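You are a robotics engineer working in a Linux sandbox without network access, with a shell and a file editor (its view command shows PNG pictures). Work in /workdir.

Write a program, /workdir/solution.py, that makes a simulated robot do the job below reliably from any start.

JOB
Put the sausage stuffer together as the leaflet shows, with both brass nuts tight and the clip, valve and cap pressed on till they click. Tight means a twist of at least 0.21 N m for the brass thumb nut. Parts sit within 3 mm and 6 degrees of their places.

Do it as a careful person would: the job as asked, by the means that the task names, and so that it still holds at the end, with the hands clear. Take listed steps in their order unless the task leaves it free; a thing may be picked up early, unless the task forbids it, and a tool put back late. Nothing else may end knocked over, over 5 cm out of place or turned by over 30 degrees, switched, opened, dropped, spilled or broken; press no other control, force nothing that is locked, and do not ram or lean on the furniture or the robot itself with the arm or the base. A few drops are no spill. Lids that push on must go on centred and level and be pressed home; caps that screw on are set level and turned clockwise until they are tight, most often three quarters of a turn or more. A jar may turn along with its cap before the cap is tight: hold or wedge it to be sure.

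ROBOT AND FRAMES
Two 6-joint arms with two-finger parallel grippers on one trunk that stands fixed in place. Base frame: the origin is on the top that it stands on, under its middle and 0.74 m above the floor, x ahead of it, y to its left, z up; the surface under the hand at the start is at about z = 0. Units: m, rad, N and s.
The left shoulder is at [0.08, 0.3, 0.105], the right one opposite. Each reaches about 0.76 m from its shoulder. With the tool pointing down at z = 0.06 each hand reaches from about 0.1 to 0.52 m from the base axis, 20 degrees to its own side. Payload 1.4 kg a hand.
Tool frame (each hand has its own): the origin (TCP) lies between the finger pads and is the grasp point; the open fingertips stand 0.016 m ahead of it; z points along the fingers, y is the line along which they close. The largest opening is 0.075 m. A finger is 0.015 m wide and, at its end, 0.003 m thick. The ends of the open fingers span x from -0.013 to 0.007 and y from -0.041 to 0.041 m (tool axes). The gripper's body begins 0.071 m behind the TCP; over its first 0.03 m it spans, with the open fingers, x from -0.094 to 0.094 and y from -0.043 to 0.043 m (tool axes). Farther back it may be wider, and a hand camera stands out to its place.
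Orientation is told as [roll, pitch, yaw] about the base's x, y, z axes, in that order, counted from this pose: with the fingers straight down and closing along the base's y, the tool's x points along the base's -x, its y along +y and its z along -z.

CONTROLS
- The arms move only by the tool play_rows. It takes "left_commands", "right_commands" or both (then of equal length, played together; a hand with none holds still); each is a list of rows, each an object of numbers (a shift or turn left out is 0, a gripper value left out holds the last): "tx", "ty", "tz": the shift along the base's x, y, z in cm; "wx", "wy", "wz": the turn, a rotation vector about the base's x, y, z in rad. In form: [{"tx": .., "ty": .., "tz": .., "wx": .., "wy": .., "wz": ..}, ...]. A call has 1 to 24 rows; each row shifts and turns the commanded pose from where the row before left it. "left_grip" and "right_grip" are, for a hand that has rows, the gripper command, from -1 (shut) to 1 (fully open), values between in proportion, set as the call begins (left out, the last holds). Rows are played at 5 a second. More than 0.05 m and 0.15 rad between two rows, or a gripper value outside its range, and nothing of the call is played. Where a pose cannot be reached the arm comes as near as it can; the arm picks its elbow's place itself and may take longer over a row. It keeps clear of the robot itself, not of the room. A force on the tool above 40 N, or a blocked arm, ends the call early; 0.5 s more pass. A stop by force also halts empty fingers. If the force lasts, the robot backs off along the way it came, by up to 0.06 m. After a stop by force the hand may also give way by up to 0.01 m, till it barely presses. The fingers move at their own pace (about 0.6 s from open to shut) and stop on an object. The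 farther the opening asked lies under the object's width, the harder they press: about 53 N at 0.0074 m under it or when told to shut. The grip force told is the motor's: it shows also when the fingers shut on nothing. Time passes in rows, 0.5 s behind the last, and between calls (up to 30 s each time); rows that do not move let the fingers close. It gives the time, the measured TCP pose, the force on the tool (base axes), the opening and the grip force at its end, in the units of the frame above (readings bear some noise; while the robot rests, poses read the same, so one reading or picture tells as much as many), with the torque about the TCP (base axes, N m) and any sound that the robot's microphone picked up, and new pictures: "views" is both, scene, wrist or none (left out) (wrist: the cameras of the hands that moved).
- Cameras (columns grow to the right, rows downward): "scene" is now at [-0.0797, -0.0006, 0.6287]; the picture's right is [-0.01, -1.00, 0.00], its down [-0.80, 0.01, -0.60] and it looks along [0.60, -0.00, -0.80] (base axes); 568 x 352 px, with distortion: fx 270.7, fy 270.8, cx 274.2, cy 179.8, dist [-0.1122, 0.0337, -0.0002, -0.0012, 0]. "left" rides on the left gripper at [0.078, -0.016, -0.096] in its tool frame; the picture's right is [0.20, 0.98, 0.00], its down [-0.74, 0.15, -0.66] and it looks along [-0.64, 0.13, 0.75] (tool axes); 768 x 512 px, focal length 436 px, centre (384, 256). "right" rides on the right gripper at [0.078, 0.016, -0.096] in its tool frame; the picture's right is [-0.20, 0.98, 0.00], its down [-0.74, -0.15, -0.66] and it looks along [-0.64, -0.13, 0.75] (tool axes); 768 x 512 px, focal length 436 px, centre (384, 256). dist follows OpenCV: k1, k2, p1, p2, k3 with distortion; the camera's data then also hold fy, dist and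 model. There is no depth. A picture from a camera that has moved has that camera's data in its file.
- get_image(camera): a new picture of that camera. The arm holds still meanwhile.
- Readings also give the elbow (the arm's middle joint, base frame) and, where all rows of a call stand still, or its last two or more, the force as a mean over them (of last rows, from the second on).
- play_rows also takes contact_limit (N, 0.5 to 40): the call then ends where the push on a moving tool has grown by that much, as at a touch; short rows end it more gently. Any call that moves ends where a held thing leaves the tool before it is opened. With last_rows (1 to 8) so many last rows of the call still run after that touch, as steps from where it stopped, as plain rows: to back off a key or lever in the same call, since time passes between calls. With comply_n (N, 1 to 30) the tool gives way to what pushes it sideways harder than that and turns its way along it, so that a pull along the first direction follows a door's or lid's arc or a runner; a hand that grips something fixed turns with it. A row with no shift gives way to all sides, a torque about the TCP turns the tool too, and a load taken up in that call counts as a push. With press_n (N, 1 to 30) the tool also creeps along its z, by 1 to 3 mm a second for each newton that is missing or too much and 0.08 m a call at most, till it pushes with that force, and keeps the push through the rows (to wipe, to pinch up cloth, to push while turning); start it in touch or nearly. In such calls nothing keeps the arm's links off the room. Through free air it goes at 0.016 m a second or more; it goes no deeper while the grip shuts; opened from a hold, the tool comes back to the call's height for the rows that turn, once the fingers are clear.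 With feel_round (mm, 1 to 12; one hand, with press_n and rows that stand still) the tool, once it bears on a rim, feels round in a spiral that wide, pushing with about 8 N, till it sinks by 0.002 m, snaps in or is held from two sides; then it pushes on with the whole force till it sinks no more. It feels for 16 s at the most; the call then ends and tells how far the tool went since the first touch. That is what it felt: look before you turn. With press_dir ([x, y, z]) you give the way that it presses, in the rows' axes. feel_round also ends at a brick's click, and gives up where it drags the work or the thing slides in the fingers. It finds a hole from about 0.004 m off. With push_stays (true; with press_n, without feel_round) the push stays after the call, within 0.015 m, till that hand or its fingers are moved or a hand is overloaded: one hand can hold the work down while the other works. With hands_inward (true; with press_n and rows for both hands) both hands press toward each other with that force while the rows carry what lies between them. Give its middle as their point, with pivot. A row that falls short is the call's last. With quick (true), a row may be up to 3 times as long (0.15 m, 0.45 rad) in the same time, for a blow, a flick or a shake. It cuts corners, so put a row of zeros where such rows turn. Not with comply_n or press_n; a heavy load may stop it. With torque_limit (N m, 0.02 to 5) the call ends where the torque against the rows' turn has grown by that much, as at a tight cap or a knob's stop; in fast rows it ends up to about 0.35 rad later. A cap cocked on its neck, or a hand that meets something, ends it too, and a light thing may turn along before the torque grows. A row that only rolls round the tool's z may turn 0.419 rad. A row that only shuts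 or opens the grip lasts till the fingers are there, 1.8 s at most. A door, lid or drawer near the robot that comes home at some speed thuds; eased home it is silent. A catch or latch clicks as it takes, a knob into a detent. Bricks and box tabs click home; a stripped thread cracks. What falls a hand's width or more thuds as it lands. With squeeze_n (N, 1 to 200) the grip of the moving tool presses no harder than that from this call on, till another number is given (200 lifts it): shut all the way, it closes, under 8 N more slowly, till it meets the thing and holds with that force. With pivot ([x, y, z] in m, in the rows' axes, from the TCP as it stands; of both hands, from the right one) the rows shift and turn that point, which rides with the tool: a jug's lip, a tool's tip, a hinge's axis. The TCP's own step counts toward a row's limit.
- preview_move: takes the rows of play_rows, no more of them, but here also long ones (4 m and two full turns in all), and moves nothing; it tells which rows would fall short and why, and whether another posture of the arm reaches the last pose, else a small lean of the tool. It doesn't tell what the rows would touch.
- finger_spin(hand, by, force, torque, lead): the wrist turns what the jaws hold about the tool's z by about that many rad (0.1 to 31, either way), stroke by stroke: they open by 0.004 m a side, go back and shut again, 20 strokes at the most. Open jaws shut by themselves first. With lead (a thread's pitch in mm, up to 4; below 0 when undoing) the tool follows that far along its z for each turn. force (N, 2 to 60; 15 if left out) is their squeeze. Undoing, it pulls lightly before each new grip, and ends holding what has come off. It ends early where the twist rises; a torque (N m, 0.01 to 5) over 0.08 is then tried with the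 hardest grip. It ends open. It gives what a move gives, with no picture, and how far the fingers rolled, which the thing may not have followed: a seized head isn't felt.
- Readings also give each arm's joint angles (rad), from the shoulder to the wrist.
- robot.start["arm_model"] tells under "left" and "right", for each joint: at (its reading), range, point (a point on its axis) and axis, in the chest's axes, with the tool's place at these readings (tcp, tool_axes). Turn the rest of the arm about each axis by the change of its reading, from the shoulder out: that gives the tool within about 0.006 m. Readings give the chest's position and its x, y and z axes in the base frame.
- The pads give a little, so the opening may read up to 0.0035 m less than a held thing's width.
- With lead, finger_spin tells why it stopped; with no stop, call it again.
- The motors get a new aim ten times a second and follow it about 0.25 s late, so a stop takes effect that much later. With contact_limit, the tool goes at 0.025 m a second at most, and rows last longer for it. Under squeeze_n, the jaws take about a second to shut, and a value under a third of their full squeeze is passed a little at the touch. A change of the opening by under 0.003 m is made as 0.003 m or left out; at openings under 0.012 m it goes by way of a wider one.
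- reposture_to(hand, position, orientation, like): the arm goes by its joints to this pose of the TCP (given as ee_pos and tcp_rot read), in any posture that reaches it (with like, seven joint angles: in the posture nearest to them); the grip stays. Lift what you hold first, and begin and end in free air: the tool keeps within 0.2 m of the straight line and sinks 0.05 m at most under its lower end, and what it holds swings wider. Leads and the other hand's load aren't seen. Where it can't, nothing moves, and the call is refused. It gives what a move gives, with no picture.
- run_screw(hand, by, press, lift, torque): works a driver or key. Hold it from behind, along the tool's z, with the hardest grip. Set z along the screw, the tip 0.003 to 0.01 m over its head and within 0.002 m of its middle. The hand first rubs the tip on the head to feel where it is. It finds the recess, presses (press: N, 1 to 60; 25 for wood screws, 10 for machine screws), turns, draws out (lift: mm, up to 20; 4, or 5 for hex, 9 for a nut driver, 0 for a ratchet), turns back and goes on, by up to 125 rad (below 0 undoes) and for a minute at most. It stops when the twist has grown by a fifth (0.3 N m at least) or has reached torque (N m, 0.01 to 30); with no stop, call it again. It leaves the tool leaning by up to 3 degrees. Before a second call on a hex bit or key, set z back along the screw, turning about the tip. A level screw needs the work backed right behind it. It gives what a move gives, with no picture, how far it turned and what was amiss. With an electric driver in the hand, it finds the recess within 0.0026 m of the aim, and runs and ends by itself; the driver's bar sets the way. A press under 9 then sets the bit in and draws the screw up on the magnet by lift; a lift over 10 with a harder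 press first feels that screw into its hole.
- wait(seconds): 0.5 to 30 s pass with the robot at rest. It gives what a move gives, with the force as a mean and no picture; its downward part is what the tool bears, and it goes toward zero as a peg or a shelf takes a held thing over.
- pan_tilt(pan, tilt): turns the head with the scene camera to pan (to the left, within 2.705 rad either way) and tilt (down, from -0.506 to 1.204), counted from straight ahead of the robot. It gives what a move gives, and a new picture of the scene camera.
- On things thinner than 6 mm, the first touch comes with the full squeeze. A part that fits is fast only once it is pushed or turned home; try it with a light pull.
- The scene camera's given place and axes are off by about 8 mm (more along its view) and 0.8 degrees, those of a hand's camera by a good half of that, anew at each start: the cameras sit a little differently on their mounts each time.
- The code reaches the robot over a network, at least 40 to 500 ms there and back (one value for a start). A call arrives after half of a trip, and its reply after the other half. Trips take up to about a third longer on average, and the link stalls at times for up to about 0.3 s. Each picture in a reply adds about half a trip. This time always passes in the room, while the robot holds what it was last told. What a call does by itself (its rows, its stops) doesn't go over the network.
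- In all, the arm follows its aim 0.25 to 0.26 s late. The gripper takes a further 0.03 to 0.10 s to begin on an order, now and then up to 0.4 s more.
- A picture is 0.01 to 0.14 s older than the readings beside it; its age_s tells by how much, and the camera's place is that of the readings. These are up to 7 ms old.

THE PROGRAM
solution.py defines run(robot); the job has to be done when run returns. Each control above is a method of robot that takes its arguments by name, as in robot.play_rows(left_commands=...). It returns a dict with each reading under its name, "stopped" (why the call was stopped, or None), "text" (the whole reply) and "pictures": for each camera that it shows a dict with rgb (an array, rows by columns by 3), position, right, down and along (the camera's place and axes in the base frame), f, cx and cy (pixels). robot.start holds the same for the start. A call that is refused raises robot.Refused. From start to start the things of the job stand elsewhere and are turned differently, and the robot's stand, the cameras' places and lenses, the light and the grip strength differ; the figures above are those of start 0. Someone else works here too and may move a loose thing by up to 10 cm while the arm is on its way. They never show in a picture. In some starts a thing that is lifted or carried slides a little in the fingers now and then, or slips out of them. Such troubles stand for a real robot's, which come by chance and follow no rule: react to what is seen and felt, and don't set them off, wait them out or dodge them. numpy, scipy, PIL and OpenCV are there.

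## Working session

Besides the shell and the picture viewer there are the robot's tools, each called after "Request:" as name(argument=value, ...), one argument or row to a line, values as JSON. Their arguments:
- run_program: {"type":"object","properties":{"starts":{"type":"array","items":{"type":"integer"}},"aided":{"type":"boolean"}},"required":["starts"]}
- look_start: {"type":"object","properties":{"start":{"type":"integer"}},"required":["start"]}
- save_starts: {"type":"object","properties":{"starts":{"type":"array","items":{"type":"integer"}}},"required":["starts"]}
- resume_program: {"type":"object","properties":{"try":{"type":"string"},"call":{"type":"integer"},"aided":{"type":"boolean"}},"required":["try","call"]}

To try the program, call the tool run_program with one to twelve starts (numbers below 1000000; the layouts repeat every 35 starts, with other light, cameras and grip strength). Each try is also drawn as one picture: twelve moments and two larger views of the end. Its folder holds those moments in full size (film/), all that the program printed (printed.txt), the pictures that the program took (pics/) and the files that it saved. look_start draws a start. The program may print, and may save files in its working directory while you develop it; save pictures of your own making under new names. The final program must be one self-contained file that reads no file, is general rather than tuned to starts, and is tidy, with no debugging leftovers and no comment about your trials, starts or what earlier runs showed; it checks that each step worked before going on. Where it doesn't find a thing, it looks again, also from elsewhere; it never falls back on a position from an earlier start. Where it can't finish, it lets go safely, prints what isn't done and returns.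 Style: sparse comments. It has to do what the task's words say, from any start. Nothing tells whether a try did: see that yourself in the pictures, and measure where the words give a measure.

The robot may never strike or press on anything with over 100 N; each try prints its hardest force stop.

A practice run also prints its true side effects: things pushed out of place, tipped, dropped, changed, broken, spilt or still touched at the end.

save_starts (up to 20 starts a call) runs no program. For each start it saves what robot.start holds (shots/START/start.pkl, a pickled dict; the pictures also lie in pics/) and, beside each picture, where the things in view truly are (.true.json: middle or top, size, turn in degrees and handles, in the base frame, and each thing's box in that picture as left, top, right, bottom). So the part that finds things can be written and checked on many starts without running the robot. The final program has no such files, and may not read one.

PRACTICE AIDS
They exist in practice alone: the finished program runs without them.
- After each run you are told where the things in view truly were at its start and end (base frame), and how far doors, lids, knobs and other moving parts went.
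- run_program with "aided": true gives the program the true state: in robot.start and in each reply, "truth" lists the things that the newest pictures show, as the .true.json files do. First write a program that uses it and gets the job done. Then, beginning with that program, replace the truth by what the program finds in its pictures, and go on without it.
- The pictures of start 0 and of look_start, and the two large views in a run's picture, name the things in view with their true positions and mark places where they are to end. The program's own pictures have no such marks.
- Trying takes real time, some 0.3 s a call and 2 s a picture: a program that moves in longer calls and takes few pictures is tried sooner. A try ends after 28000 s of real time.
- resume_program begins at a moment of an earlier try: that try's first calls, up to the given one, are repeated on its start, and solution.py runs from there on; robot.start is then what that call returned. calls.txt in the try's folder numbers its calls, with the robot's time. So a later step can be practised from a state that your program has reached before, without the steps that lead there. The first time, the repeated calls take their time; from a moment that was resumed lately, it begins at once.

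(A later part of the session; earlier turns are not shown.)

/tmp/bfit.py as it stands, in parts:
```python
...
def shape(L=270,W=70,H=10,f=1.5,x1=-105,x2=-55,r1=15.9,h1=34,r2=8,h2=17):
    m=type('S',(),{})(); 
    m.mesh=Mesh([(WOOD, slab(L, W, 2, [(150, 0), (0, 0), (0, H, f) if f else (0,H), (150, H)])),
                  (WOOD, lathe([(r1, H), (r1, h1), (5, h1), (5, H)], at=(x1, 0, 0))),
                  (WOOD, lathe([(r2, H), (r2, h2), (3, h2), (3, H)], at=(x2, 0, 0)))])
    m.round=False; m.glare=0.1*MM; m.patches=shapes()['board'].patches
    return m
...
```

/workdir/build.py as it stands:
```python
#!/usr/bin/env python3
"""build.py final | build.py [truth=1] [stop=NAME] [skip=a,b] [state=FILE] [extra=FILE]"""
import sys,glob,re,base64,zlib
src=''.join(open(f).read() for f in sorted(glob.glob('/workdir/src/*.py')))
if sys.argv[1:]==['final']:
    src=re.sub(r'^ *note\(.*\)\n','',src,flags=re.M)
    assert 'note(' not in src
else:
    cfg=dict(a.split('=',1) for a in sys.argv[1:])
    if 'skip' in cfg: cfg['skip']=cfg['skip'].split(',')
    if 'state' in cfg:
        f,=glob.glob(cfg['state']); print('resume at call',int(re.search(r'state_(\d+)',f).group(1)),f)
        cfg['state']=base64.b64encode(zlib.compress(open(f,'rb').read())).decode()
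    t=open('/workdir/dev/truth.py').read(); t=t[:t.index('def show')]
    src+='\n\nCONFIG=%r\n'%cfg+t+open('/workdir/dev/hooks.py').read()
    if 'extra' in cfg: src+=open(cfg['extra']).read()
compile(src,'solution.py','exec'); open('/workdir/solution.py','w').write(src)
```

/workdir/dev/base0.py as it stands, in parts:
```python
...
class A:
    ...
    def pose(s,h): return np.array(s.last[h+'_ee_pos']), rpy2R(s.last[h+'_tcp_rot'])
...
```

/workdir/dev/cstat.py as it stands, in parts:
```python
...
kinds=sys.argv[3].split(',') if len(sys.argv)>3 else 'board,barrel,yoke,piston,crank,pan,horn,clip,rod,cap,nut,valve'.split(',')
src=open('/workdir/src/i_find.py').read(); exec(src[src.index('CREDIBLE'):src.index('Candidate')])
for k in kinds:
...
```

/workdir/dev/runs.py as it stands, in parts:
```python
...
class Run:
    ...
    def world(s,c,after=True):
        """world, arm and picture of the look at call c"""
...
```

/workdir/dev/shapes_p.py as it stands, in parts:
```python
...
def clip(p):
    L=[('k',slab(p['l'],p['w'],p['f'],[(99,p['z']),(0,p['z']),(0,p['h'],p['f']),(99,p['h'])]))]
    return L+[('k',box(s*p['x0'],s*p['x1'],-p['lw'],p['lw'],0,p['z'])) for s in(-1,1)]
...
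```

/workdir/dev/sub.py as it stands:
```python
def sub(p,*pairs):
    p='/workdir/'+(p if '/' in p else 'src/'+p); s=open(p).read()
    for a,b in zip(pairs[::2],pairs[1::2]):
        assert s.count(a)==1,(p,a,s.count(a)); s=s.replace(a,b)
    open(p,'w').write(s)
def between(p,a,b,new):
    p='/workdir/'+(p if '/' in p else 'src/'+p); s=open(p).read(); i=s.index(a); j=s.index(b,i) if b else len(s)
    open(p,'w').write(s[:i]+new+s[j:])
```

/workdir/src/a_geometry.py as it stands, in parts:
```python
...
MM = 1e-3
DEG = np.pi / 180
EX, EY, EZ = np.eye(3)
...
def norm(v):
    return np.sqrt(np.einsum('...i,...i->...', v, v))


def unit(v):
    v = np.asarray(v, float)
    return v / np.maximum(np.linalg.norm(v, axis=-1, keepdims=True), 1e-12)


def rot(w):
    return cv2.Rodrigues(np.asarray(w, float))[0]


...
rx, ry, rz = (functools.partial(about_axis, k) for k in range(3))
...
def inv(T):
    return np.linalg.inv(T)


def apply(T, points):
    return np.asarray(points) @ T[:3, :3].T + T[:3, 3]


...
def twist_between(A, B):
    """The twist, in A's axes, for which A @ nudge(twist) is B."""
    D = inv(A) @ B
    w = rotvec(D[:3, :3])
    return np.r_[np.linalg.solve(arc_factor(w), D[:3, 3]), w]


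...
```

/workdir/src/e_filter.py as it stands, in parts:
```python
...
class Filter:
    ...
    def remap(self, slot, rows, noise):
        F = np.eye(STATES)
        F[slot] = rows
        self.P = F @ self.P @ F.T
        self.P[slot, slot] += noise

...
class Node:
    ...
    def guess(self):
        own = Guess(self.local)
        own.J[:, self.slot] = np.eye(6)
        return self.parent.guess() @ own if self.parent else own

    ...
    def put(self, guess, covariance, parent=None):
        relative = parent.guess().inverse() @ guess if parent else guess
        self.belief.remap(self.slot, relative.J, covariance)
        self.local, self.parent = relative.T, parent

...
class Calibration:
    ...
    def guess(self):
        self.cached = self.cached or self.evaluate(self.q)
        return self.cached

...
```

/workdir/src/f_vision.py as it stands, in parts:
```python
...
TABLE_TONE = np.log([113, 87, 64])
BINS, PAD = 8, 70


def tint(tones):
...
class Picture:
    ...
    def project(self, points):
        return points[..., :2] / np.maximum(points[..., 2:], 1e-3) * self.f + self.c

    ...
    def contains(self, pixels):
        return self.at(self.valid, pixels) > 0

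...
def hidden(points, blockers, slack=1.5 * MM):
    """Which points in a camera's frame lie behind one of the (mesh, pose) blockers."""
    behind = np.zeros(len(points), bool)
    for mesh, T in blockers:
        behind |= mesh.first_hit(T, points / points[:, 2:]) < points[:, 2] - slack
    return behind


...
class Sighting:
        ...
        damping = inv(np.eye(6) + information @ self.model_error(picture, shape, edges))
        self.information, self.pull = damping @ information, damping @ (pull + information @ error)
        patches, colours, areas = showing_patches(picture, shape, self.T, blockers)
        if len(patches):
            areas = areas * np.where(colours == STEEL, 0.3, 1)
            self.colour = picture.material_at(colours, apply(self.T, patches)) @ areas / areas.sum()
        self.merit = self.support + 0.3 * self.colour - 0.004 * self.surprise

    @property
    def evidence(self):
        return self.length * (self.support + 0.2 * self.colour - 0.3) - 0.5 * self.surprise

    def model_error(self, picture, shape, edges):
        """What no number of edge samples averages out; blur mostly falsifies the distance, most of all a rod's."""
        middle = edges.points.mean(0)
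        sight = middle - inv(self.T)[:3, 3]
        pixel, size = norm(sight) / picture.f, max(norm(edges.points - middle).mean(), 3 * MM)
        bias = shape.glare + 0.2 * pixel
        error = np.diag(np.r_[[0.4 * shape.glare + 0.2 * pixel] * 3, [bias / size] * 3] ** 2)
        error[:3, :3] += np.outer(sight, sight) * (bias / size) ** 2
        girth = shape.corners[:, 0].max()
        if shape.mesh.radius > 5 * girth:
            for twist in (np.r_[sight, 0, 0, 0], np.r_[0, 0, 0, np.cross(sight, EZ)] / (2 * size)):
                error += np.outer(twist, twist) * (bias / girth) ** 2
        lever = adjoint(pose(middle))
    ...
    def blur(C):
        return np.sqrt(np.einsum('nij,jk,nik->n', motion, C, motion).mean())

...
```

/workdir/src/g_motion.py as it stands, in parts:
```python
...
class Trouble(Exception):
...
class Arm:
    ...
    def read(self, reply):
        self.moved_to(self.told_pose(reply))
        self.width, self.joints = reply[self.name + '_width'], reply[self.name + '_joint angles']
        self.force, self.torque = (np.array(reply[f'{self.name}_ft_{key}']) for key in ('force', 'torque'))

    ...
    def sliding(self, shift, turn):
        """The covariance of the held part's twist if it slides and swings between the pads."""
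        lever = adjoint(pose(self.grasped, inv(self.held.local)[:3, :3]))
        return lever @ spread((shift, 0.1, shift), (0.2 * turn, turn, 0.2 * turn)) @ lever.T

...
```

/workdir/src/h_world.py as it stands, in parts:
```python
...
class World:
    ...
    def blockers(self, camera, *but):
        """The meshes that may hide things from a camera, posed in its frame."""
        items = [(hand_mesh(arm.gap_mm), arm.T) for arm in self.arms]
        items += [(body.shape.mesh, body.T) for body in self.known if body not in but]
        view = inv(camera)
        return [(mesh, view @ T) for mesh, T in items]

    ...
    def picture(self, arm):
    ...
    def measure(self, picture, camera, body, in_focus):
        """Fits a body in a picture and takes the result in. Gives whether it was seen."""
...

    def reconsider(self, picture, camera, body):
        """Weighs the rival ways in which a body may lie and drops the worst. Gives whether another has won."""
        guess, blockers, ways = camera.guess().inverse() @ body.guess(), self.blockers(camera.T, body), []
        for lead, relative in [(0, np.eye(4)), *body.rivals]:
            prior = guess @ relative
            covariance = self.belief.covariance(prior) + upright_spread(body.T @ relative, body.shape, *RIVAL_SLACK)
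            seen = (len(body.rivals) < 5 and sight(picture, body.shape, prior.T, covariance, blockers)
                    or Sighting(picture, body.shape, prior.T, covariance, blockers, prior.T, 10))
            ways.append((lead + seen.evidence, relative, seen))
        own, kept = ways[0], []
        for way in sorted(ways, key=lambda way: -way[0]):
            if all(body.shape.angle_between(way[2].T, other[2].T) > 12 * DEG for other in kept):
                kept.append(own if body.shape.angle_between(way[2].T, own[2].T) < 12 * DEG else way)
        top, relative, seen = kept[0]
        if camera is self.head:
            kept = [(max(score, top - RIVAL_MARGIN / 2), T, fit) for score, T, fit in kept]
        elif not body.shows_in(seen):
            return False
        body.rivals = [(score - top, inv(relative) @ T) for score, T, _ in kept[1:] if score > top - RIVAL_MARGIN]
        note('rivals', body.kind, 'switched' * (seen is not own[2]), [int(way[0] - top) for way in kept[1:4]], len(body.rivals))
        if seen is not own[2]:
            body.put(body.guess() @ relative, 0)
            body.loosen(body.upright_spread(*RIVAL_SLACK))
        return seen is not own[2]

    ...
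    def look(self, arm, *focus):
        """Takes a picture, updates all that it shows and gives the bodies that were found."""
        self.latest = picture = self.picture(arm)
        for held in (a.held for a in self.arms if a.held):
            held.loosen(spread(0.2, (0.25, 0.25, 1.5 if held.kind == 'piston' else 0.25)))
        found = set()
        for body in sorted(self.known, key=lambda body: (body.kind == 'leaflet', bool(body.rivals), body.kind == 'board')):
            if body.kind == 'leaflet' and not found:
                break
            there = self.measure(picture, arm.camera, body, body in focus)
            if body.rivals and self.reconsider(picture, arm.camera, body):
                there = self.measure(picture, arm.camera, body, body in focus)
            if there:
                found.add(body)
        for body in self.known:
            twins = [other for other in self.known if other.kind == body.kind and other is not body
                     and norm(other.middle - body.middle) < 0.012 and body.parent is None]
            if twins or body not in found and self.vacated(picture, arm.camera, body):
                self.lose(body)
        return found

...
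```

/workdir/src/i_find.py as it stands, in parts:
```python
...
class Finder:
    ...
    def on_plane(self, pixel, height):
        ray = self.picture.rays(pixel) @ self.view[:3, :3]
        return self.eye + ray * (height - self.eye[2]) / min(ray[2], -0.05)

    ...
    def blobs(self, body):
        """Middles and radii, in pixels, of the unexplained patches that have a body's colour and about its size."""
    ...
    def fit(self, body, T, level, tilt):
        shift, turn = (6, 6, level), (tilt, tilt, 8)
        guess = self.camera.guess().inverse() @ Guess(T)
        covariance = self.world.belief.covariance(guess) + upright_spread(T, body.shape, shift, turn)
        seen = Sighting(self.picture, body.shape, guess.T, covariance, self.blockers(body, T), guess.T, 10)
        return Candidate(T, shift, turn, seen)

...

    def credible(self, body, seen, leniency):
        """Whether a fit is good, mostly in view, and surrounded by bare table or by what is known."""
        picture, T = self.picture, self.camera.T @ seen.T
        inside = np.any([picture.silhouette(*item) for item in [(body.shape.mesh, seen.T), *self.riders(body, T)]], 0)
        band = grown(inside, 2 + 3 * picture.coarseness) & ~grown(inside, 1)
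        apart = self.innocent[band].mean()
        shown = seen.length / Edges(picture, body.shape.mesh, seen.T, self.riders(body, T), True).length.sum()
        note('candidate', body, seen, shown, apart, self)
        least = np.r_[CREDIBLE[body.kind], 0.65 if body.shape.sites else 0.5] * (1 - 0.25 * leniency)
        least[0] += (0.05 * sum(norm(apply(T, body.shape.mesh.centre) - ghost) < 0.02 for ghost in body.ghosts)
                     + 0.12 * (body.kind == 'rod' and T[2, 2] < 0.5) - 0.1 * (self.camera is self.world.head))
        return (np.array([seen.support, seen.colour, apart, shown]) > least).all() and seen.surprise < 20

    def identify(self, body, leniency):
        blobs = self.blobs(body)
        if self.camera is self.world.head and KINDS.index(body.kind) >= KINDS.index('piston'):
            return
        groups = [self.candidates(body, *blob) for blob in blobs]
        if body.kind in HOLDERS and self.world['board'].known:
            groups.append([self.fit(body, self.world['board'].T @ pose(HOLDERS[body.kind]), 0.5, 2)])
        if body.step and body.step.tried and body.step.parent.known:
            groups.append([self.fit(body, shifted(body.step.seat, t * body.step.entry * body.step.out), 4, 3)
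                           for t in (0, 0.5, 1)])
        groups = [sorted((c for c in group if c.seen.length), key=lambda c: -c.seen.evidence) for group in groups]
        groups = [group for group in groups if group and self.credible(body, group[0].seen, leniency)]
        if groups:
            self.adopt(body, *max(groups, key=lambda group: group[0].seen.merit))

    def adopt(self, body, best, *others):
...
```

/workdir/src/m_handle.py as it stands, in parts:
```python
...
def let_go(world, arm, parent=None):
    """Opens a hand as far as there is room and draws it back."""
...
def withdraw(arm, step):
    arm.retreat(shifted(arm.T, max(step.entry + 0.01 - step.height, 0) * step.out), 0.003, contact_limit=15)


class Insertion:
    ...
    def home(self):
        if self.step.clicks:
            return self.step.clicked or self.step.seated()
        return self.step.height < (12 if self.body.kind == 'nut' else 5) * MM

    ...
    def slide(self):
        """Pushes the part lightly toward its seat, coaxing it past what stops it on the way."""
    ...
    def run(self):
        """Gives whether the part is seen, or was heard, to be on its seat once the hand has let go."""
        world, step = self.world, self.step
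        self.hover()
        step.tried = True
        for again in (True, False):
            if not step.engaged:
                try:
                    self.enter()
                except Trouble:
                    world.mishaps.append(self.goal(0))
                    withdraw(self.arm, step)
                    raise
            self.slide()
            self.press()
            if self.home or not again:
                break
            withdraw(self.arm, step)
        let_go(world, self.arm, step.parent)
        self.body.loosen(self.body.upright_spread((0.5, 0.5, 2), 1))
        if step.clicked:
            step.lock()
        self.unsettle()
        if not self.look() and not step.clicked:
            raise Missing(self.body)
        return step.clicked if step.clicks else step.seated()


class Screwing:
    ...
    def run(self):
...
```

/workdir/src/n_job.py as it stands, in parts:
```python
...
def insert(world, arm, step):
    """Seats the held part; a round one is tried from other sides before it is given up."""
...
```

```bash
cd /workdir; python3 - <<'E'
import sys; sys.path.insert(0,'dev')
from sub import *
open('src/f_vision.py','a').write('''

def rib_marks(picture, points):
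    """Along rows of points that lie RIB_STEP apart: from 1 where ribs like the rod's show to -1 where none do."""
    pixels = picture.project(points).astype(np.float32)
    tone = cv2.remap(picture.tones[..., 1], pixels, None, cv2.INTER_LINEAR, borderMode=cv2.BORDER_REPLICATE)
    ripple = tone - cv2.blur(tone, (7, 1))
    before, after = np.roll(ripple, 3, 1), np.roll(ripple, -3, 1)
    alike, power = (cv2.blur(v, (7, 1)) for v in (before * after, (before ** 2 + after ** 2) / 2))
    return np.clip(4 * alike / (power + 0.025 ** 2) - 1.2, -1, 1) * picture.contains(pixels)


def rod_slip(picture, T, pivot, hinge, blockers):
    """How the ribs show a rod to have swung about a hinge and, from close by, to have slid; None if it has not."""
    heights, close = np.arange(-0.02, 0.16, RIB_STEP), norm(apply(T, pivot)) < 0.16
    angles, offsets = np.meshgrid(np.arange(-44, 45, 2), np.arange(-9, 10, 3), indexing='ij')
    swings = np.array([pose(pivot + offset * MM * np.cross(hinge, EZ), rot(angle * DEG * hinge)) @ pose(-pivot)
                       for angle, offset in zip(angles.flat, offsets.flat)])
    feet, axes = (T @ swings)[:, None, :3, 3], (T @ swings)[:, None, :3, 2]
    lines = feet + heights[:, None] * axes - 5 * MM * unit(np.cross(axes, np.cross(feet, axes)))
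    marks = ndimage.uniform_filter1d(rib_marks(picture, lines).reshape(*angles.shape, -1), 3, axis=1)
    best = (np.maximum(marks, 0).sum(2) - 0.3 * abs(angles) - abs(offsets)).argmax()

    def ribs(k, slides):
        shown = marks.reshape(angles.size, -1)[k] * ~hidden(lines[k], blockers)
        return (abs(heights - slides[:, None] - RIBS_MIDDLE) < RIBS_LENGTH / 2) @ shown * RIB_STEP

    slides = np.arange(-30, 31) * MM * close
    scores, present = ribs(best, slides) - 0.2 * abs(slides), ribs(angles.size // 2, np.zeros(1))[0]
    note('ribs', angles.flat[best], offsets.flat[best], slides[scores.argmax()] / MM, scores.max() / MM, present / MM)
    if scores.max() > max(0.015, present + (0.005 if close else 0.025)):
        return swings[best] @ pose(slides[scores.argmax()] * EZ)
    return None
''')
sub('f_vision.py',"BINS, PAD = 8, 70\n","BINS, PAD = 8, 70\nRIB_STEP, RIBS_MIDDLE, RIBS_LENGTH = 0.8 * MM, 70 * MM, 98 * MM\n")
sub('h_world.py','''        found = set()
        for body in sorted(''','''            if held.kind == 'rod':
                self.follow_ribs(picture, arm.camera, held)
        found = set()
        for body in sorted(''','''    def reconsider(self''','''    def follow_ribs(self, picture, camera, rod):
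        arm = self.arms[self.arms[1].held is rod]
        slip = rod_slip(picture, inv(camera.T) @ rod.T, arm.grasped, rod.local[1, :3], self.blockers(camera.T, rod))
        if slip is not None:
            note('RIBS', twist_between(np.eye(4), slip))
            rod.put(rod.guess() @ slip, arm.sliding(2, 5), rod.parent)
            arm.grasped = np.minimum(apply(inv(slip), arm.grasped)[2], 0.126) * EZ

    def reconsider(self''')
sub('i_find.py','''    def credible(self''','''    def ribbed(self, rod):
        """Fits of the rod, either way round, where a run of its ribs shows on the table."""
        grid = np.stack(np.meshgrid(np.arange(-0.25, 0.25, RIB_STEP), np.arange(-0.25, 0.25, 0.003), 0), -1)[:, :, 0]
        middle, runs = self.on_plane(self.picture.c * (1, 0.7), 0.014), []
        for T in pose(middle, rz(np.arange(30) * 6 * DEG)):
            marks = rib_marks(self.picture, apply(self.view @ T, grid))
            marks = cv2.blur(marks, (round(RIBS_LENGTH / RIB_STEP), 3), borderType=cv2.BORDER_CONSTANT)
            runs.append((marks.max(), T @ pose(grid.reshape(-1, 3)[marks.argmax()] - 0.005 * EZ)))
        share, T = max(runs, key=lambda run: run[0])
        note('ribbed', share, T[:3, 3] / MM)
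        ways = [T @ pose(R=ry(angle)) @ pose(-RIBS_MIDDLE * EZ) for angle in (np.pi / 2, -np.pi / 2) if share > 0.15]
        fits = [self.fit(rod, self.slide(rod, way, 4)[1], 4, 6) for way in ways]
        return sorted((fit for fit in fits if fit.seen.support > 0.3), key=lambda fit: -fit.seen.evidence)

    def credible(self''',
"        blobs = self.blobs(body)\n","        blobs = [] if body.kind == 'rod' else self.blobs(body)\n",
"""        least[0] += (0.05 * sum(norm(apply(T, body.shape.mesh.centre) - ghost) < 0.02 for ghost in body.ghosts)
                     + 0.12 * (body.kind == 'rod' and T[2, 2] < 0.5) - 0.1 * (self.camera is self.world.head))
""","""        least[0] += (0.05 * sum(norm(apply(T, body.shape.mesh.centre) - ghost) < 0.02 for ghost in body.ghosts)
                     - 0.1 * (self.camera is self.world.head))
""",
"""        if groups:
            self.adopt(""","""        if body.kind == 'rod' and self.world['board'].known and not groups:
            groups = [group for group in [self.ribbed(body)] if group]
        if groups:
            self.adopt(""")
sub('k_steps.py','''    @property
    def engaged(self):
        error = self.error() * (1, 1, 1, 1, 1, self.body.kind != 'piston')
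        return (norm(np.cross(error[:3], self.way_out)) < 5 * MM and norm(error[3:]) < 15 * DEG
                and -6 * MM < self.height < self.entry - 0.6 * self.dip)
''','''    @property
    def in_line(self):
        error = self.error() * (1, 1, 1, 1, 1, self.body.kind != 'piston')
        return norm(np.cross(error[:3], self.way_out)) < 5 * MM and norm(error[3:]) < 15 * DEG

    @property
    def engaged(self):
        return self.in_line and -6 * MM < self.height < self.entry - 0.6 * self.dip
''')
sub('m_handle.py',"        return self.step.height < (12 if","        return self.step.in_line and self.step.height < (12 if",
"""            withdraw(self.arm, step)
        let_go(world, self.arm, step.parent)
""","""            withdraw(self.arm, step)
        if not (step.in_line or step.clicked):
            withdraw(self.arm, step)
            raise Trouble(f'the {self.body.kind} has gone beside its seat')
        let_go(world, self.arm, step.parent)
""")
E
cat > /tmp/q.py <<'E'
exec(open('/workdir/dev/runs.py').read())
def note(*a):
    if a[0] in('ribs','RIBS','ribbed') or (len(a)>1 and a[1]=='rod'): print('   ',*[('sup %.2f len %d'%(x.support,x.length) if isinstance(x,Sighting) else np.round(x,2) if isinstance(x,float) else x) for x in a])
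R=Run('36.12')
w=None
for c in sorted(R.looks)[2:14]:
    w2,arm,pic=R.world(c,False)
    if w is not None: w2['rod'].local=w['rod'].local; w2.arms[1].grasped=w.arms[1].grasped
    w=w2; print(c,arm.name); t=time.time()
    w.follow_ribs(pic,arm.camera,w['rod']); dt=time.time()-t; w.measure(pic,arm.camera,w['rod'],True)
    t=[x for x in R.byc[c][2]['truth'] if 'toothed' in x['name']][0]
    print('    est',w['rod'].middle/MM,'tilt %.0f'%(np.arccos(w['rod'].T[2,2])/DEG),'true',t['centre'],t['tilt'],'%.2fs'%dt)
E
python3 /tmp/q.py
```

```text
1262 right
    ribs 0 0 -26.0 33.74 19.705593
    RIBS [ 0.    0.   -0.03  0.    0.    0.  ]
          saw rod sup 0.54 len 432 False True
    est [ 446.95 -101.61   92.12] tilt 1 true [0.445, -0.099, 0.093] 1 0.02s
1269 right
    ribs 6 0 1.0 41.61 20.422977
    RIBS [ 0.01 -0.    0.   -0.03 -0.1  -0.  ]
          saw rod sup 0.47 len 445 False True
    est [385.49  49.3  243.15] tilt 6 true [0.375, 0.047, 0.245] 15 0.02s
1275 right
    ribs 2 0 -1.0 40.83 38.683376
          saw rod sup 0.48 len 443 False True
    est [386.09  49.81 242.23] tilt 6 true [0.376, 0.048, 0.245] 15 0.02s
1276 left
    ribs 10 0 -0.0 84.05 -30.434927
    RIBS [ 0.02 -0.01 -0.   -0.05 -0.17 -0.  ]
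          saw rod sup 0.53 len 414 False True
    est [379.71  42.94 245.88] tilt 16 true [0.376, 0.048, 0.245] 16 0.02s
1279 right
    ribs 0 0 -1.0 39.73 39.65898
          saw rod sup 0.36 len 446 False True
    est [389.43  49.6  239.64] tilt 10 true [0.377, 0.046, 0.24] 20 0.02s
1280 left
    ribs 10 0 -0.0 85.5 -35.44481
    RIBS [ 0.02 -0.01  0.   -0.06 -0.17 -0.  ]
          saw rod sup 0.56 len 403 False True
    est [382.03  42.33 241.81] tilt 20 true [0.378, 0.047, 0.24] 20 0.02s
1282 right
    ribs -4 0 -2.0 40.21 38.400055
          saw rod sup 0.45 len 453 False True
    est [381.94  44.41 242.02] tilt 19 true [0.378, 0.047, 0.241] 20 0.02s
1283 left
    ribs 2 0 -0.0 86.58 82.25591
          saw rod sup 0.54 len 410 False True
    est [381.43  44.04 242.03] tilt 20 true [0.377, 0.047, 0.241] 20 0.02s
1285 right
    ribs 0 0 -1.0 40.07 39.896034
          saw rod sup 0.44 len 456 False True
    est [382.73  43.49 233.81] tilt 19 true [0.377, 0.045, 0.233] 22 0.02s
1286 left
    ribs 4 0 -0.0 84.23 70.63907
          saw rod sup 0.54 len 391 False True
    est [380.68  42.12 234.71] tilt 22 true [0.377, 0.045, 0.233] 22 0.02s
1289 right
    ribs 40 9 6.0 48.82 -18.319633
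    RIBS [ 0.07 -0.02  0.01 -0.22 -0.66 -0.  ]
          saw rod sup 0.58 len 340 False True
    est [371.45  35.7  179.85] tilt 60 true [0.351, 0.03, 0.186] 66 0.02s
1290 left
    ribs 6 -9 -0.0 38.74 -33.90589
    RIBS [ 0.02 -0.01 -0.   -0.03 -0.1  -0.01]
          saw rod sup 0.45 len 359 False True
    est [365.48  33.46 191.04] tilt 65 true [0.351, 0.03, 0.186] 66 0.02s
```

```bash
cd /workdir; python3 - <<'E'
import sys; sys.path.insert(0,'dev')
from sub import *
sub('f_vision.py',"RIBS_MIDDLE, RIBS_LENGTH = 0.8 * MM, 70 * MM, 98 * MM","RIBS_MIDDLE, RIBS_LENGTH = 0.8 * MM, 69.5 * MM, 97 * MM",
"""    best = (np.maximum(marks, 0).sum(2) - 0.3 * abs(angles) - abs(offsets)).argmax()
""","""    costs = (abs(angles) * (0.8 if close else 0.25) + abs(offsets)) * MM
    best = (np.maximum(marks, 0).sum(2) * RIB_STEP - costs).argmax()
""",
"""    scores, present = ribs(best, slides) - 0.2 * abs(slides), ribs(angles.size // 2, np.zeros(1))[0]
""","""    scores, present = ribs(best, slides) - 0.2 * abs(slides), ribs(costs.argmin(), np.zeros(1))[0]
""",
"present + (0.005 if close else 0.025))","present + costs.flat[best] + (0.004 if close else 0.02))")
E
./build.py setbacks=6 stop=cap "state=runs/035_start12/state_1244_rod.pkl"; ls runs/036_start12
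```

```text
resume at call 1244 runs/035_start12/state_1244_rod.pkl
calls.txt
film
film.png
log.pkl
log.txt
looks.pkl
pics
printed.txt
solution.py
state_1247_rod.pkl
state_1308_end.pkl
```

Request:
resume_program(
  try="035_start12",
  call=1244,
  aided=true,
)

```text
start 12: the program ran to its end; ended at 2473 s after 67 calls; force stops 0; side effects: none; picture: runs/037_start12/film.png
truly, at the start (base frame, m): stuffer frame middle [0.345, 0.057, 0.086], turned -89.0 degrees; drip pan middle [0.388, 0.44, 0.007], turned -89.0 degrees; filled barrel middle [0.425, 0.221, 0.048], turned -92.0 degrees; stuffing horn middle [0.271, 0.289, 0.012], turned -89.0 degrees; piston middle [0.481, 0.39, 0.018], turned -8.0 degrees; gear yoke middle [0.286, -0.17, 0.023], turned -19.0 degrees; toothed rod middle [0.444, -0.099, 0.075], turned -83.0 degrees; crank middle [0.207, -0.305, 0.01], turned 164.0 degrees; horn clip middle [0.315, 0.374, 0.009], turned 25.0 degrees; air valve middle [0.377, -0.269, 0.007], turned -173.0 degrees; brass thumb nut middle [0.322, -0.311, 0.009], turned 77.0 degrees; brass thumb nut middle [0.451, -0.192, 0.019], turned -19.0 degrees; rod cap middle [0.491, -0.253, 0.021], turned 58.0 degrees; parts board middle [0.457, -0.203, 0.017], turned -83.0 degrees; drying arm middle [0.398, -0.497, 0.019], turned -90.0 degrees; drying arm middle [0.438, -0.497, 0.019], turned -90.0 degrees
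truly, at the end (base frame, m): stuffer frame middle [0.345, 0.057, 0.086], turned -89.0 degrees; drip pan middle [0.275, 0.056, 0.022], turned -89.0 degrees; filled barrel middle [0.383, 0.057, 0.063], turned -91.0 degrees; stuffing horn middle [0.302, 0.059, 0.037], turned -91.0 degrees; piston middle [0.39, 0.058, 0.106], turned -90.0 degrees; gear yoke middle [0.368, 0.058, 0.168], turned -89.0 degrees; toothed rod middle [0.391, 0.058, 0.165], turned -120.0 degrees; crank middle [0.207, -0.305, 0.01], turned 164.0 degrees; horn clip middle [0.342, 0.058, 0.056], turned 89.0 degrees; air valve middle [0.39, 0.033, 0.112], turned 138.0 degrees; brass thumb nut middle [0.391, -0.012, 0.164], turned 124.0 degrees; brass thumb nut middle [0.388, 0.128, 0.164], turned -72.0 degrees; rod cap middle [0.491, -0.253, 0.021], turned 58.0 degrees; leaflet middle [0.63, 0.075, 0.133], turned -90.0 degrees; parts board middle [0.457, -0.203, 0.017], turned -83.0 degrees; broccoli rabe bundle middle [0.323, 0.555, 0.026], turned -20.0 degrees
calls 1311 robot 2472s real 137s cpu 26s MB 291
```

```bash
cd /workdir && ls && ls runs | tail -20 && wc -l src/*.py && cat build.py
```

```text
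build.py
dev
pics
runs
shots
solution.py
src
start0
tab.py
032_start27
032_start31
032_start33
032_start7
033_start21
034_start21
035_start12
035_start13
035_start14
035_start15
035_start16
035_start17
035_start18
035_start19
035_start20
035_start22
035_start25
035_start26
036_start12
037_start12
   241 src/a_geometry.py
   151 src/b_shapes.py
   116 src/d_arm.py
   159 src/e_filter.py
   358 src/f_vision.py
   195 src/g_motion.py
   303 src/h_world.py
   241 src/i_find.py
   367 src/j_plan.py
    86 src/k_steps.py
   492 src/m_handle.py
   273 src/n_job.py
  2982 total
#!/usr/bin/env python3
"""build.py final | build.py [truth=1] [stop=NAME] [skip=a,b] [state=FILE] [extra=FILE]"""
import sys,glob,re,base64,zlib
src=''.join(open(f).read() for f in sorted(glob.glob('/workdir/src/*.py')))
if sys.argv[1:]==['final']:
    src=re.sub(r'^ *note\(.*\)\n','',src,flags=re.M)
    assert 'note(' not in src
else:
    cfg=dict(a.split('=',1) for a in sys.argv[1:])
    if 'skip' in cfg: cfg['skip']=cfg['skip'].split(',')
    if 'state' in cfg:
        f,=glob.glob(cfg['state']); print('resume at call',int(re.search(r'state_(\d+)',f).group(1)),f)
        cfg['state']=base64.b64encode(zlib.compress(open(f,'rb').read())).decode()
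    t=open('/workdir/dev/truth.py').read(); t=t[:t.index('def show')]
    src+='\n\nCONFIG=%r\n'%cfg+t+open('/workdir/dev/hooks.py').read()
    if 'extra' in cfg: src+=open(cfg['extra']).read()
compile(src,'solution.py','exec'); open('/workdir/solution.py','w').write(src)
```

```bash
cd /workdir && cat src/i_find.py
```

```text
# ---------------------------------------------------------------- finding things

HOLDERS = dict(rod=(-0.105, 0, 0.0105), valve=(-0.0525, 0, 0.017))
MISTAKABLE = {RED: (RED, MEAT), MEAT: (RED, MEAT, STEEL), WHITE: (WHITE, STEEL), STEEL: (WHITE, STEEL, MEAT),
              WOOD: (WOOD, BRASS), BRASS: (BRASS,), BLUE: (BLUE,), BLACK: (BLACK, HOLE)}
# The least edge support, colour match and clear surroundings on which a body counts as found
CREDIBLE = dict(frame=(0.52, 0.5, 0.5), leaflet=(0.56, 0.5, 0), board=(0.53, 0.45, 0.7), barrel=(0.5, 0.2, 0.7),
                yoke=(0.68, 0.2, 0.7), piston=(0.62, 0.5, 0.65), crank=(0.55, 0.3, 0.65), pan=(0.54, 0.45, 0.7),
                horn=(0.62, 0.45, 0.7), clip=(0.63, 0.25, 0.8), rod=(0.54, 0.2, 0.85), cap=(0.7, 0.35, 0.75),
                nut=(0.52, 0.5, 0.7), valve=(0.55, 0.5, 0.7))
CLOSE, EDGE = 0.42, 0.72
Candidate = collections.namedtuple('Candidate', 'T shift turn seen')


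def grown(mask, steps):
    return ndimage.distance_transform_edt(~mask) <= steps if mask.any() else mask


class Finder:
    """Looks for bodies in one picture, wherever and however they may lie, and charts the table."""

    def __init__(self, world, picture, camera):
        self.world, self.picture, self.camera, self.outlines = world, picture, camera, {}
        self.view, self.eye = inv(camera.T), camera.T[:3, 3]
        self.robot = picture.valid[::2, ::2] == 0
        for arm in world.arms:
            balls = [link_balls(arm.side, arm.angles), [(*(shoulder(arm.side) - z * EZ), 0.055) for z in (0, 0.06)]]
            if camera is not arm.camera:
                balls.append(placed_balls(arm.T, hand_balls(arm.gap_mm)[-6:]))
            balls = np.concatenate(balls)
            self.robot |= picture.discs(apply(self.view, balls[:, :3]), balls[:, 3])
            self.robot |= grown(picture.silhouette(hand_mesh(arm.gap_mm), self.view @ arm.T), 2)
        self.innocent = np.maximum(picture.materials[TABLE], self.explained())

    def outline(self, body, colours=None):
        if (body, colours) not in self.outlines:
            self.outlines[body, colours] = self.picture.silhouette(body.shape.mesh, self.view @ body.T, colours)
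        return self.outlines[body, colours]

    def explained(self, but=()):
        return np.any([self.robot] + [self.outline(body) for body in self.world.known if body.kind not in but], 0)

    def on_plane(self, pixel, height):
        ray = self.picture.rays(pixel) @ self.view[:3, :3]
        return self.eye + ray * (height - self.eye[2]) / min(ray[2], -0.05)

    def shelf(self, body, pixel):
        """The height of the assembly behind a pixel, if a small part that shows there would lie on it; else 0."""
        ray, fitted = self.picture.rays(pixel), [other for other in self.world.known if other.fitted]
        depth = min([np.inf] + [other.shape.mesh.first_hit(self.view @ other.T, ray[None])[0] for other in fitted])
        height = self.eye[2] + min(depth, 2) * (ray @ self.view[:3, 2])
        return height if height > 0.035 and body.shape.mesh.radius < 0.035 else 0

    def on_ray(self, T, point, pixel):
        """A pose moved over the table until one of its points shows at a pixel."""
        return shifted(T, self.on_plane(pixel, apply(T, point)[2]) - apply(T, point))

    def blobs(self, body):
        """Middles and radii, in pixels, of the unexplained patches that have a body's colour and about its size."""
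        picture, mesh, key = self.picture, body.shape.mesh, body.shape.key
        if body.kind == 'leaflet':
            spots = self.world['frame'].middle * EY + [(0.6, y, mesh.centre[2]) for y in (-0.12, 0.12)]
            return [(pixel, 130) for pixel in picture.project(apply(self.view, spots)) if picture.contains(pixel)]
        mask = (picture.materials[key] > 0.4) & ~self.robot
        for other in self.world.known:
            earlier = KINDS.index(other.kind) <= KINDS.index(body.kind)
            if (other.fitted or earlier) and (body.kind, other.kind) != ('barrel', 'leaflet'):
                mask &= ~grown(self.outline(other, (PAPER, *MISTAKABLE[key])), 1.5)
        mask = cv2.morphologyEx(mask.astype(np.uint8), cv2.MORPH_CLOSE, np.ones((3, 3)))
        _, _, stats, middles = cv2.connectedComponentsWithStats(mask)
        found, level = [], apply(body.shape.rests[0], body.shape.key_point)[2]
        for pixels, middle in zip(4 * stats[1:, cv2.CC_STAT_AREA], 2 * middles[1:] + 0.5):
            spot = self.on_plane(middle, level + self.shelf(body, middle))
            distance = norm(spot - self.eye)
            misfit = abs(np.log(pixels * (distance / picture.f) ** 2 / (mesh.area[mesh.colours == key].sum() / 4)))
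            if misfit > 2 or not 0.04 < spot[0] < 0.8 or abs(spot[1]) > 0.75:
                continue
            ring = apply(self.view, spot + (mesh.radius + 0.012) * ALL_ROUND[:, 0])
            apart = self.innocent[picture.half_size_index(ring)].mean()
            if apart > 0.6 and misfit < 1.2:
                body.glimpses.append((spot * (1, 1, 0), apart ** 2 * np.exp(-misfit ** 2)))
            if apart > 0.4 and distance < CLOSE + 1.5 * mesh.radius + (self.camera is self.world.head):
                found.append((misfit - 2 * apart, middle, np.sqrt(pixels / np.pi)))
        return [blob[1:] for blob in sorted(found, key=lambda blob: blob[0])[:4]]

    def ways_to_lie(self, body, pixel):
        """A body's possible poses at a pixel, and how sure their level (mm) and their tilt (degrees) are."""
        flat = resting_poses(body.shape, np.zeros((1, 3)), body.shape.rests, 15)
        spot, shelf = self.on_plane(pixel, 0.015), self.shelf(body, pixel)
        if body.kind == 'leaflet':
            return flat[flat[:, 0, 1] > 0.85], 4, 2
        if shelf:
            return shifted(flat, shelf * EZ), 5, 8
        for base in (self.world['board'], self.world['frame']):
            if base.known and body.shape.mesh.radius < 0.05:
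                if base.shape.distance(apply(inv(base.T), [(*spot[:2], 0.01)]))[0] < body.shape.mesh.radius + 0.006:
                    leaning = [pose(0.004 * EZ, rot(25 * DEG * R[0])) @ flat[0] for R in ALL_ROUND[::3]]
                    return np.r_[flat, shifted(flat, 0.011 * EZ), leaning], 3.5, 8
        return flat, 0.4, 0.4

    def riders(self, body, T):
        return [(other.shape.mesh, self.view @ T @ inv(body.T) @ other.T) for other in self.world.riders(body)]

    def blockers(self, body, T):
        return self.world.blockers(self.camera.T, body, *self.world.riders(body)) + self.riders(body, T)

    def slide(self, body, T, reach):
        """The best match of a pose that is moved over the table by some pixels and turned a little, and that pose."""
        template = Template(self.picture, body.shape, self.view @ T, self.blockers(body, T))
        if not template.usable:
            return 0, T
        middle = template.points.mean(0)
        poses = [turned(T, angle * DEG * EZ, apply(T, middle)) for angle in (0, -5, 5)]
        scores = np.array([template.scores(self.picture, self.view @ P, reach) for P in poses])
        k, y, x = np.unravel_index(scores.argmax(), scores.shape)
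        pixel = self.picture.project(apply(self.view @ T, middle)) + 2 * np.array([x - reach, y - reach])
        return scores.max(), self.on_ray(poses[k], middle, pixel)

    def fit(self, body, T, level, tilt):
        shift, turn = (6, 6, level), (tilt, tilt, 8)
        guess = self.camera.guess().inverse() @ Guess(T)
        covariance = self.world.belief.covariance(guess) + upright_spread(T, body.shape, shift, turn)
        seen = Sighting(self.picture, body.shape, guess.T, covariance, self.blockers(body, T), guess.T, 10)
        return Candidate(T, shift, turn, seen)

    def candidates(self, body, pixel, radius):
        """Fits of the ways to lie that match a patch of colour about as well as the best one."""
        shape, reach = body.shape, int(min(0.4 * radius + 4, PAD - 5))
        ways, level, tilt = self.ways_to_lie(body, pixel)
        matches = [self.slide(body, self.on_ray(T, shape.key_point, pixel), reach) for T in ways]
        least = max(max(score for score, _ in matches) - 0.1, 0.35)
        return [self.fit(body, self.slide(body, T, 4)[1], level, tilt) for score, T in matches if score > least]

    def ribbed(self, rod):
        """Fits of the rod, either way round, where a run of its ribs shows on the table."""
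        grid = np.stack(np.meshgrid(np.arange(-0.25, 0.25, RIB_STEP), np.arange(-0.25, 0.25, 0.003), 0), -1)[:, :, 0]
        middle, runs = self.on_plane(self.picture.c * (1, 0.7), 0.014), []
        for T in pose(middle, rz(np.arange(30) * 6 * DEG)):
            marks = rib_marks(self.picture, apply(self.view @ T, grid))
            marks = cv2.blur(marks, (round(RIBS_LENGTH / RIB_STEP), 3), borderType=cv2.BORDER_CONSTANT)
            runs.append((marks.max(), T @ pose(grid.reshape(-1, 3)[marks.argmax()] - 0.005 * EZ)))
        share, T = max(runs, key=lambda run: run[0])
        note('ribbed', share, T[:3, 3] / MM)
        ways = [T @ pose(R=ry(angle)) @ pose(-RIBS_MIDDLE * EZ) for angle in (np.pi / 2, -np.pi / 2) if share > 0.15]
        fits = [self.fit(rod, self.slide(rod, way, 4)[1], 4, 6) for way in ways]
        return sorted((fit for fit in fits if fit.seen.support > 0.3), key=lambda fit: -fit.seen.evidence)

    def credible(self, body, seen, leniency):
        """Whether a fit is good, mostly in view, and surrounded by bare table or by what is known."""
        picture, T = self.picture, self.camera.T @ seen.T
        inside = np.any([picture.silhouette(*item) for item in [(body.shape.mesh, seen.T), *self.riders(body, T)]], 0)
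        band = grown(inside, 2 + 3 * picture.coarseness) & ~grown(inside, 1)
        apart = self.innocent[band].mean()
        shown = seen.length / Edges(picture, body.shape.mesh, seen.T, self.riders(body, T), True).length.sum()
        note('candidate', body, seen, shown, apart, self)
        least = np.r_[CREDIBLE[body.kind], 0.65 if body.shape.sites else 0.5] * (1 - 0.25 * leniency)
        least[0] += (0.05 * sum(norm(apply(T, body.shape.mesh.centre) - ghost) < 0.02 for ghost in body.ghosts)
                     - 0.1 * (self.camera is self.world.head))
        return (np.array([seen.support, seen.colour, apart, shown]) > least).all() and seen.surprise < 20

    def identify(self, body, leniency):
        blobs = [] if body.kind == 'rod' else self.blobs(body)
        if self.camera is self.world.head and KINDS.index(body.kind) >= KINDS.index('piston'):
            return
        groups = [self.candidates(body, *blob) for blob in blobs]
        if body.kind in HOLDERS and self.world['board'].known:
            groups.append([self.fit(body, self.world['board'].T @ pose(HOLDERS[body.kind]), 0.5, 2)])
        if body.step and body.step.tried and body.step.parent.known:
            groups.append([self.fit(body, shifted(body.step.seat, t * body.step.entry * body.step.out), 4, 3)
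                           for t in (0, 0.5, 1)])
        groups = [sorted((c for c in group if c.seen.length), key=lambda c: -c.seen.evidence) for group in groups]
        groups = [group for group in groups if group and self.credible(body, group[0].seen, leniency)]
        if body.kind == 'rod' and self.world['board'].known and not groups:
            groups = [group for group in [self.ribbed(body)] if group]
        if groups:
            self.adopt(body, *max(groups, key=lambda group: group[0].seen.merit))

    def adopt(self, body, best, *others):
        world = self.world
        body.set_down(best.T, np.multiply(best.shift, (3, 3, 1)), best.turn)
        world.belief.absorb(self.camera.guess().inverse() @ body.guess(), best.seen.information, best.seen.pull)
        self.view, self.eye, self.outlines = inv(self.camera.T), self.camera.T[:3, 3], {}
        self.innocent = np.maximum(self.innocent, self.outline(body))
        pixel = self.picture.project(apply(self.view @ body.T, body.shape.key_point))
        body.rivals = [(0, inv(body.T) @ self.on_ray(other.T, body.shape.key_point, pixel)) for other in others]
        body.sights = [] if self.camera is world.head else [unit(body.middle - self.eye)]
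        world.reconsider(self.picture, self.camera, body)
        note('FOUND', body.kind, body.middle / MM, best.seen, len(body.rivals))
        for other in world.known:
            if KINDS.index(other.kind) > KINDS.index(body.kind) and not other.fitted and body.shape.sites:
                if body.shape.distance(apply(inv(body.T) @ other.T, other.shape.cloud)).mean() < 4 * MM:
                    other.lose()
        near = norm(GROUND - body.middle * (1, 1, 0)) - body.shape.mesh.radius
        world.clutter[near < 0.03] = np.minimum(world.clutter[near < 0.03], 1)

    def review(self, body):
        """Tries all ways to lie once more against a body that is well in view."""
        picture, mesh, T = self.picture, body.shape.mesh, self.view @ body.T
        shown, whole = (Edges(picture, mesh, T, *rest).length.sum() for rest in ([self.blockers(body, body.T)], [[], True]))
        if shown < 0.55 * whole or norm(body.middle - self.eye) > CLOSE + mesh.radius:
            return
        body.sights.append(unit(body.middle - self.eye))
        if body.kind != 'rod' and body.middle[2] < body.shape.mesh.radius + 0.02:
            others = self.candidates(body, picture.project(apply(T, body.shape.key_point)), 0)
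            body.rivals += [(-1.2 * RIVAL_MARGIN, inv(body.T) @ other.T) for other in others]
            if self.world.reconsider(picture, self.camera, body):
                self.world.measure(picture, self.camera, body, True)

    def chart(self):
        """Notes which parts of the table have been seen, and which of them bear something unknown."""
        world, picture = self.world, self.picture
        cells = picture.half_size_index(apply(self.view, GROUND))
        plain = (picture.materials[TABLE] > 0.3) & (picture.cues[:BINS, PAD:-PAD, PAD:-PAD].max(0) < EDGE)
        free, bare = ~grown(self.explained(), 4)[cells], ndimage.uniform_filter(plain * 1.0, 5)[cells] > 0.7
        close = (norm(GROUND - self.eye) < CLOSE) & ~grown(self.explained(but=('board', 'frame'))[cells], 2)
        world.clutter[free] = np.where(bare, 0, world.clutter + 1)[free]
        world.unseen[~grown(~(free & bare), 2)] *= 0.1
        if self.camera is world.head:
            world.paper[free] = picture.materials[PAPER][cells][free] > 0.4
        else:
            world.unseen[close] *= 0.35
        tall = (ndimage.uniform_filter(world.paper * 1.0, (15, 7)) > 0.6) & (GROUND[..., 0] > 0.53)
        dense = ndimage.binary_opening(ndimage.uniform_filter((world.clutter > 1) * 1.0, 5) > 0.4, np.ones((3, 3)))
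        cluttered = grown(dense, 1)
        for body in world.known:
            if body.shape.mesh.radius < 0.05:
                cluttered &= norm(GROUND - body.middle * (1, 1, 0)) > body.shape.mesh.radius + 0.012
        outskirts = (GROUND[..., 0] > 0.5) & (abs(GROUND[..., 1] - world.midline) > 0.62)
        world.relief = np.maximum((grown(tall, 4) | outskirts) * TALL_HEIGHT, cluttered * CLUTTER_HEIGHT)


def scan(world, picture, camera, leniency=0, found=()):
    finder = Finder(world, picture, camera)
    for body in world.bodies:
        if not body.known:
            finder.identify(body, leniency)
        elif body in found and (body.doubtful or body.kind == 'board' and not world['rod'].known):
            finder.review(body)
    finder.chart()
```

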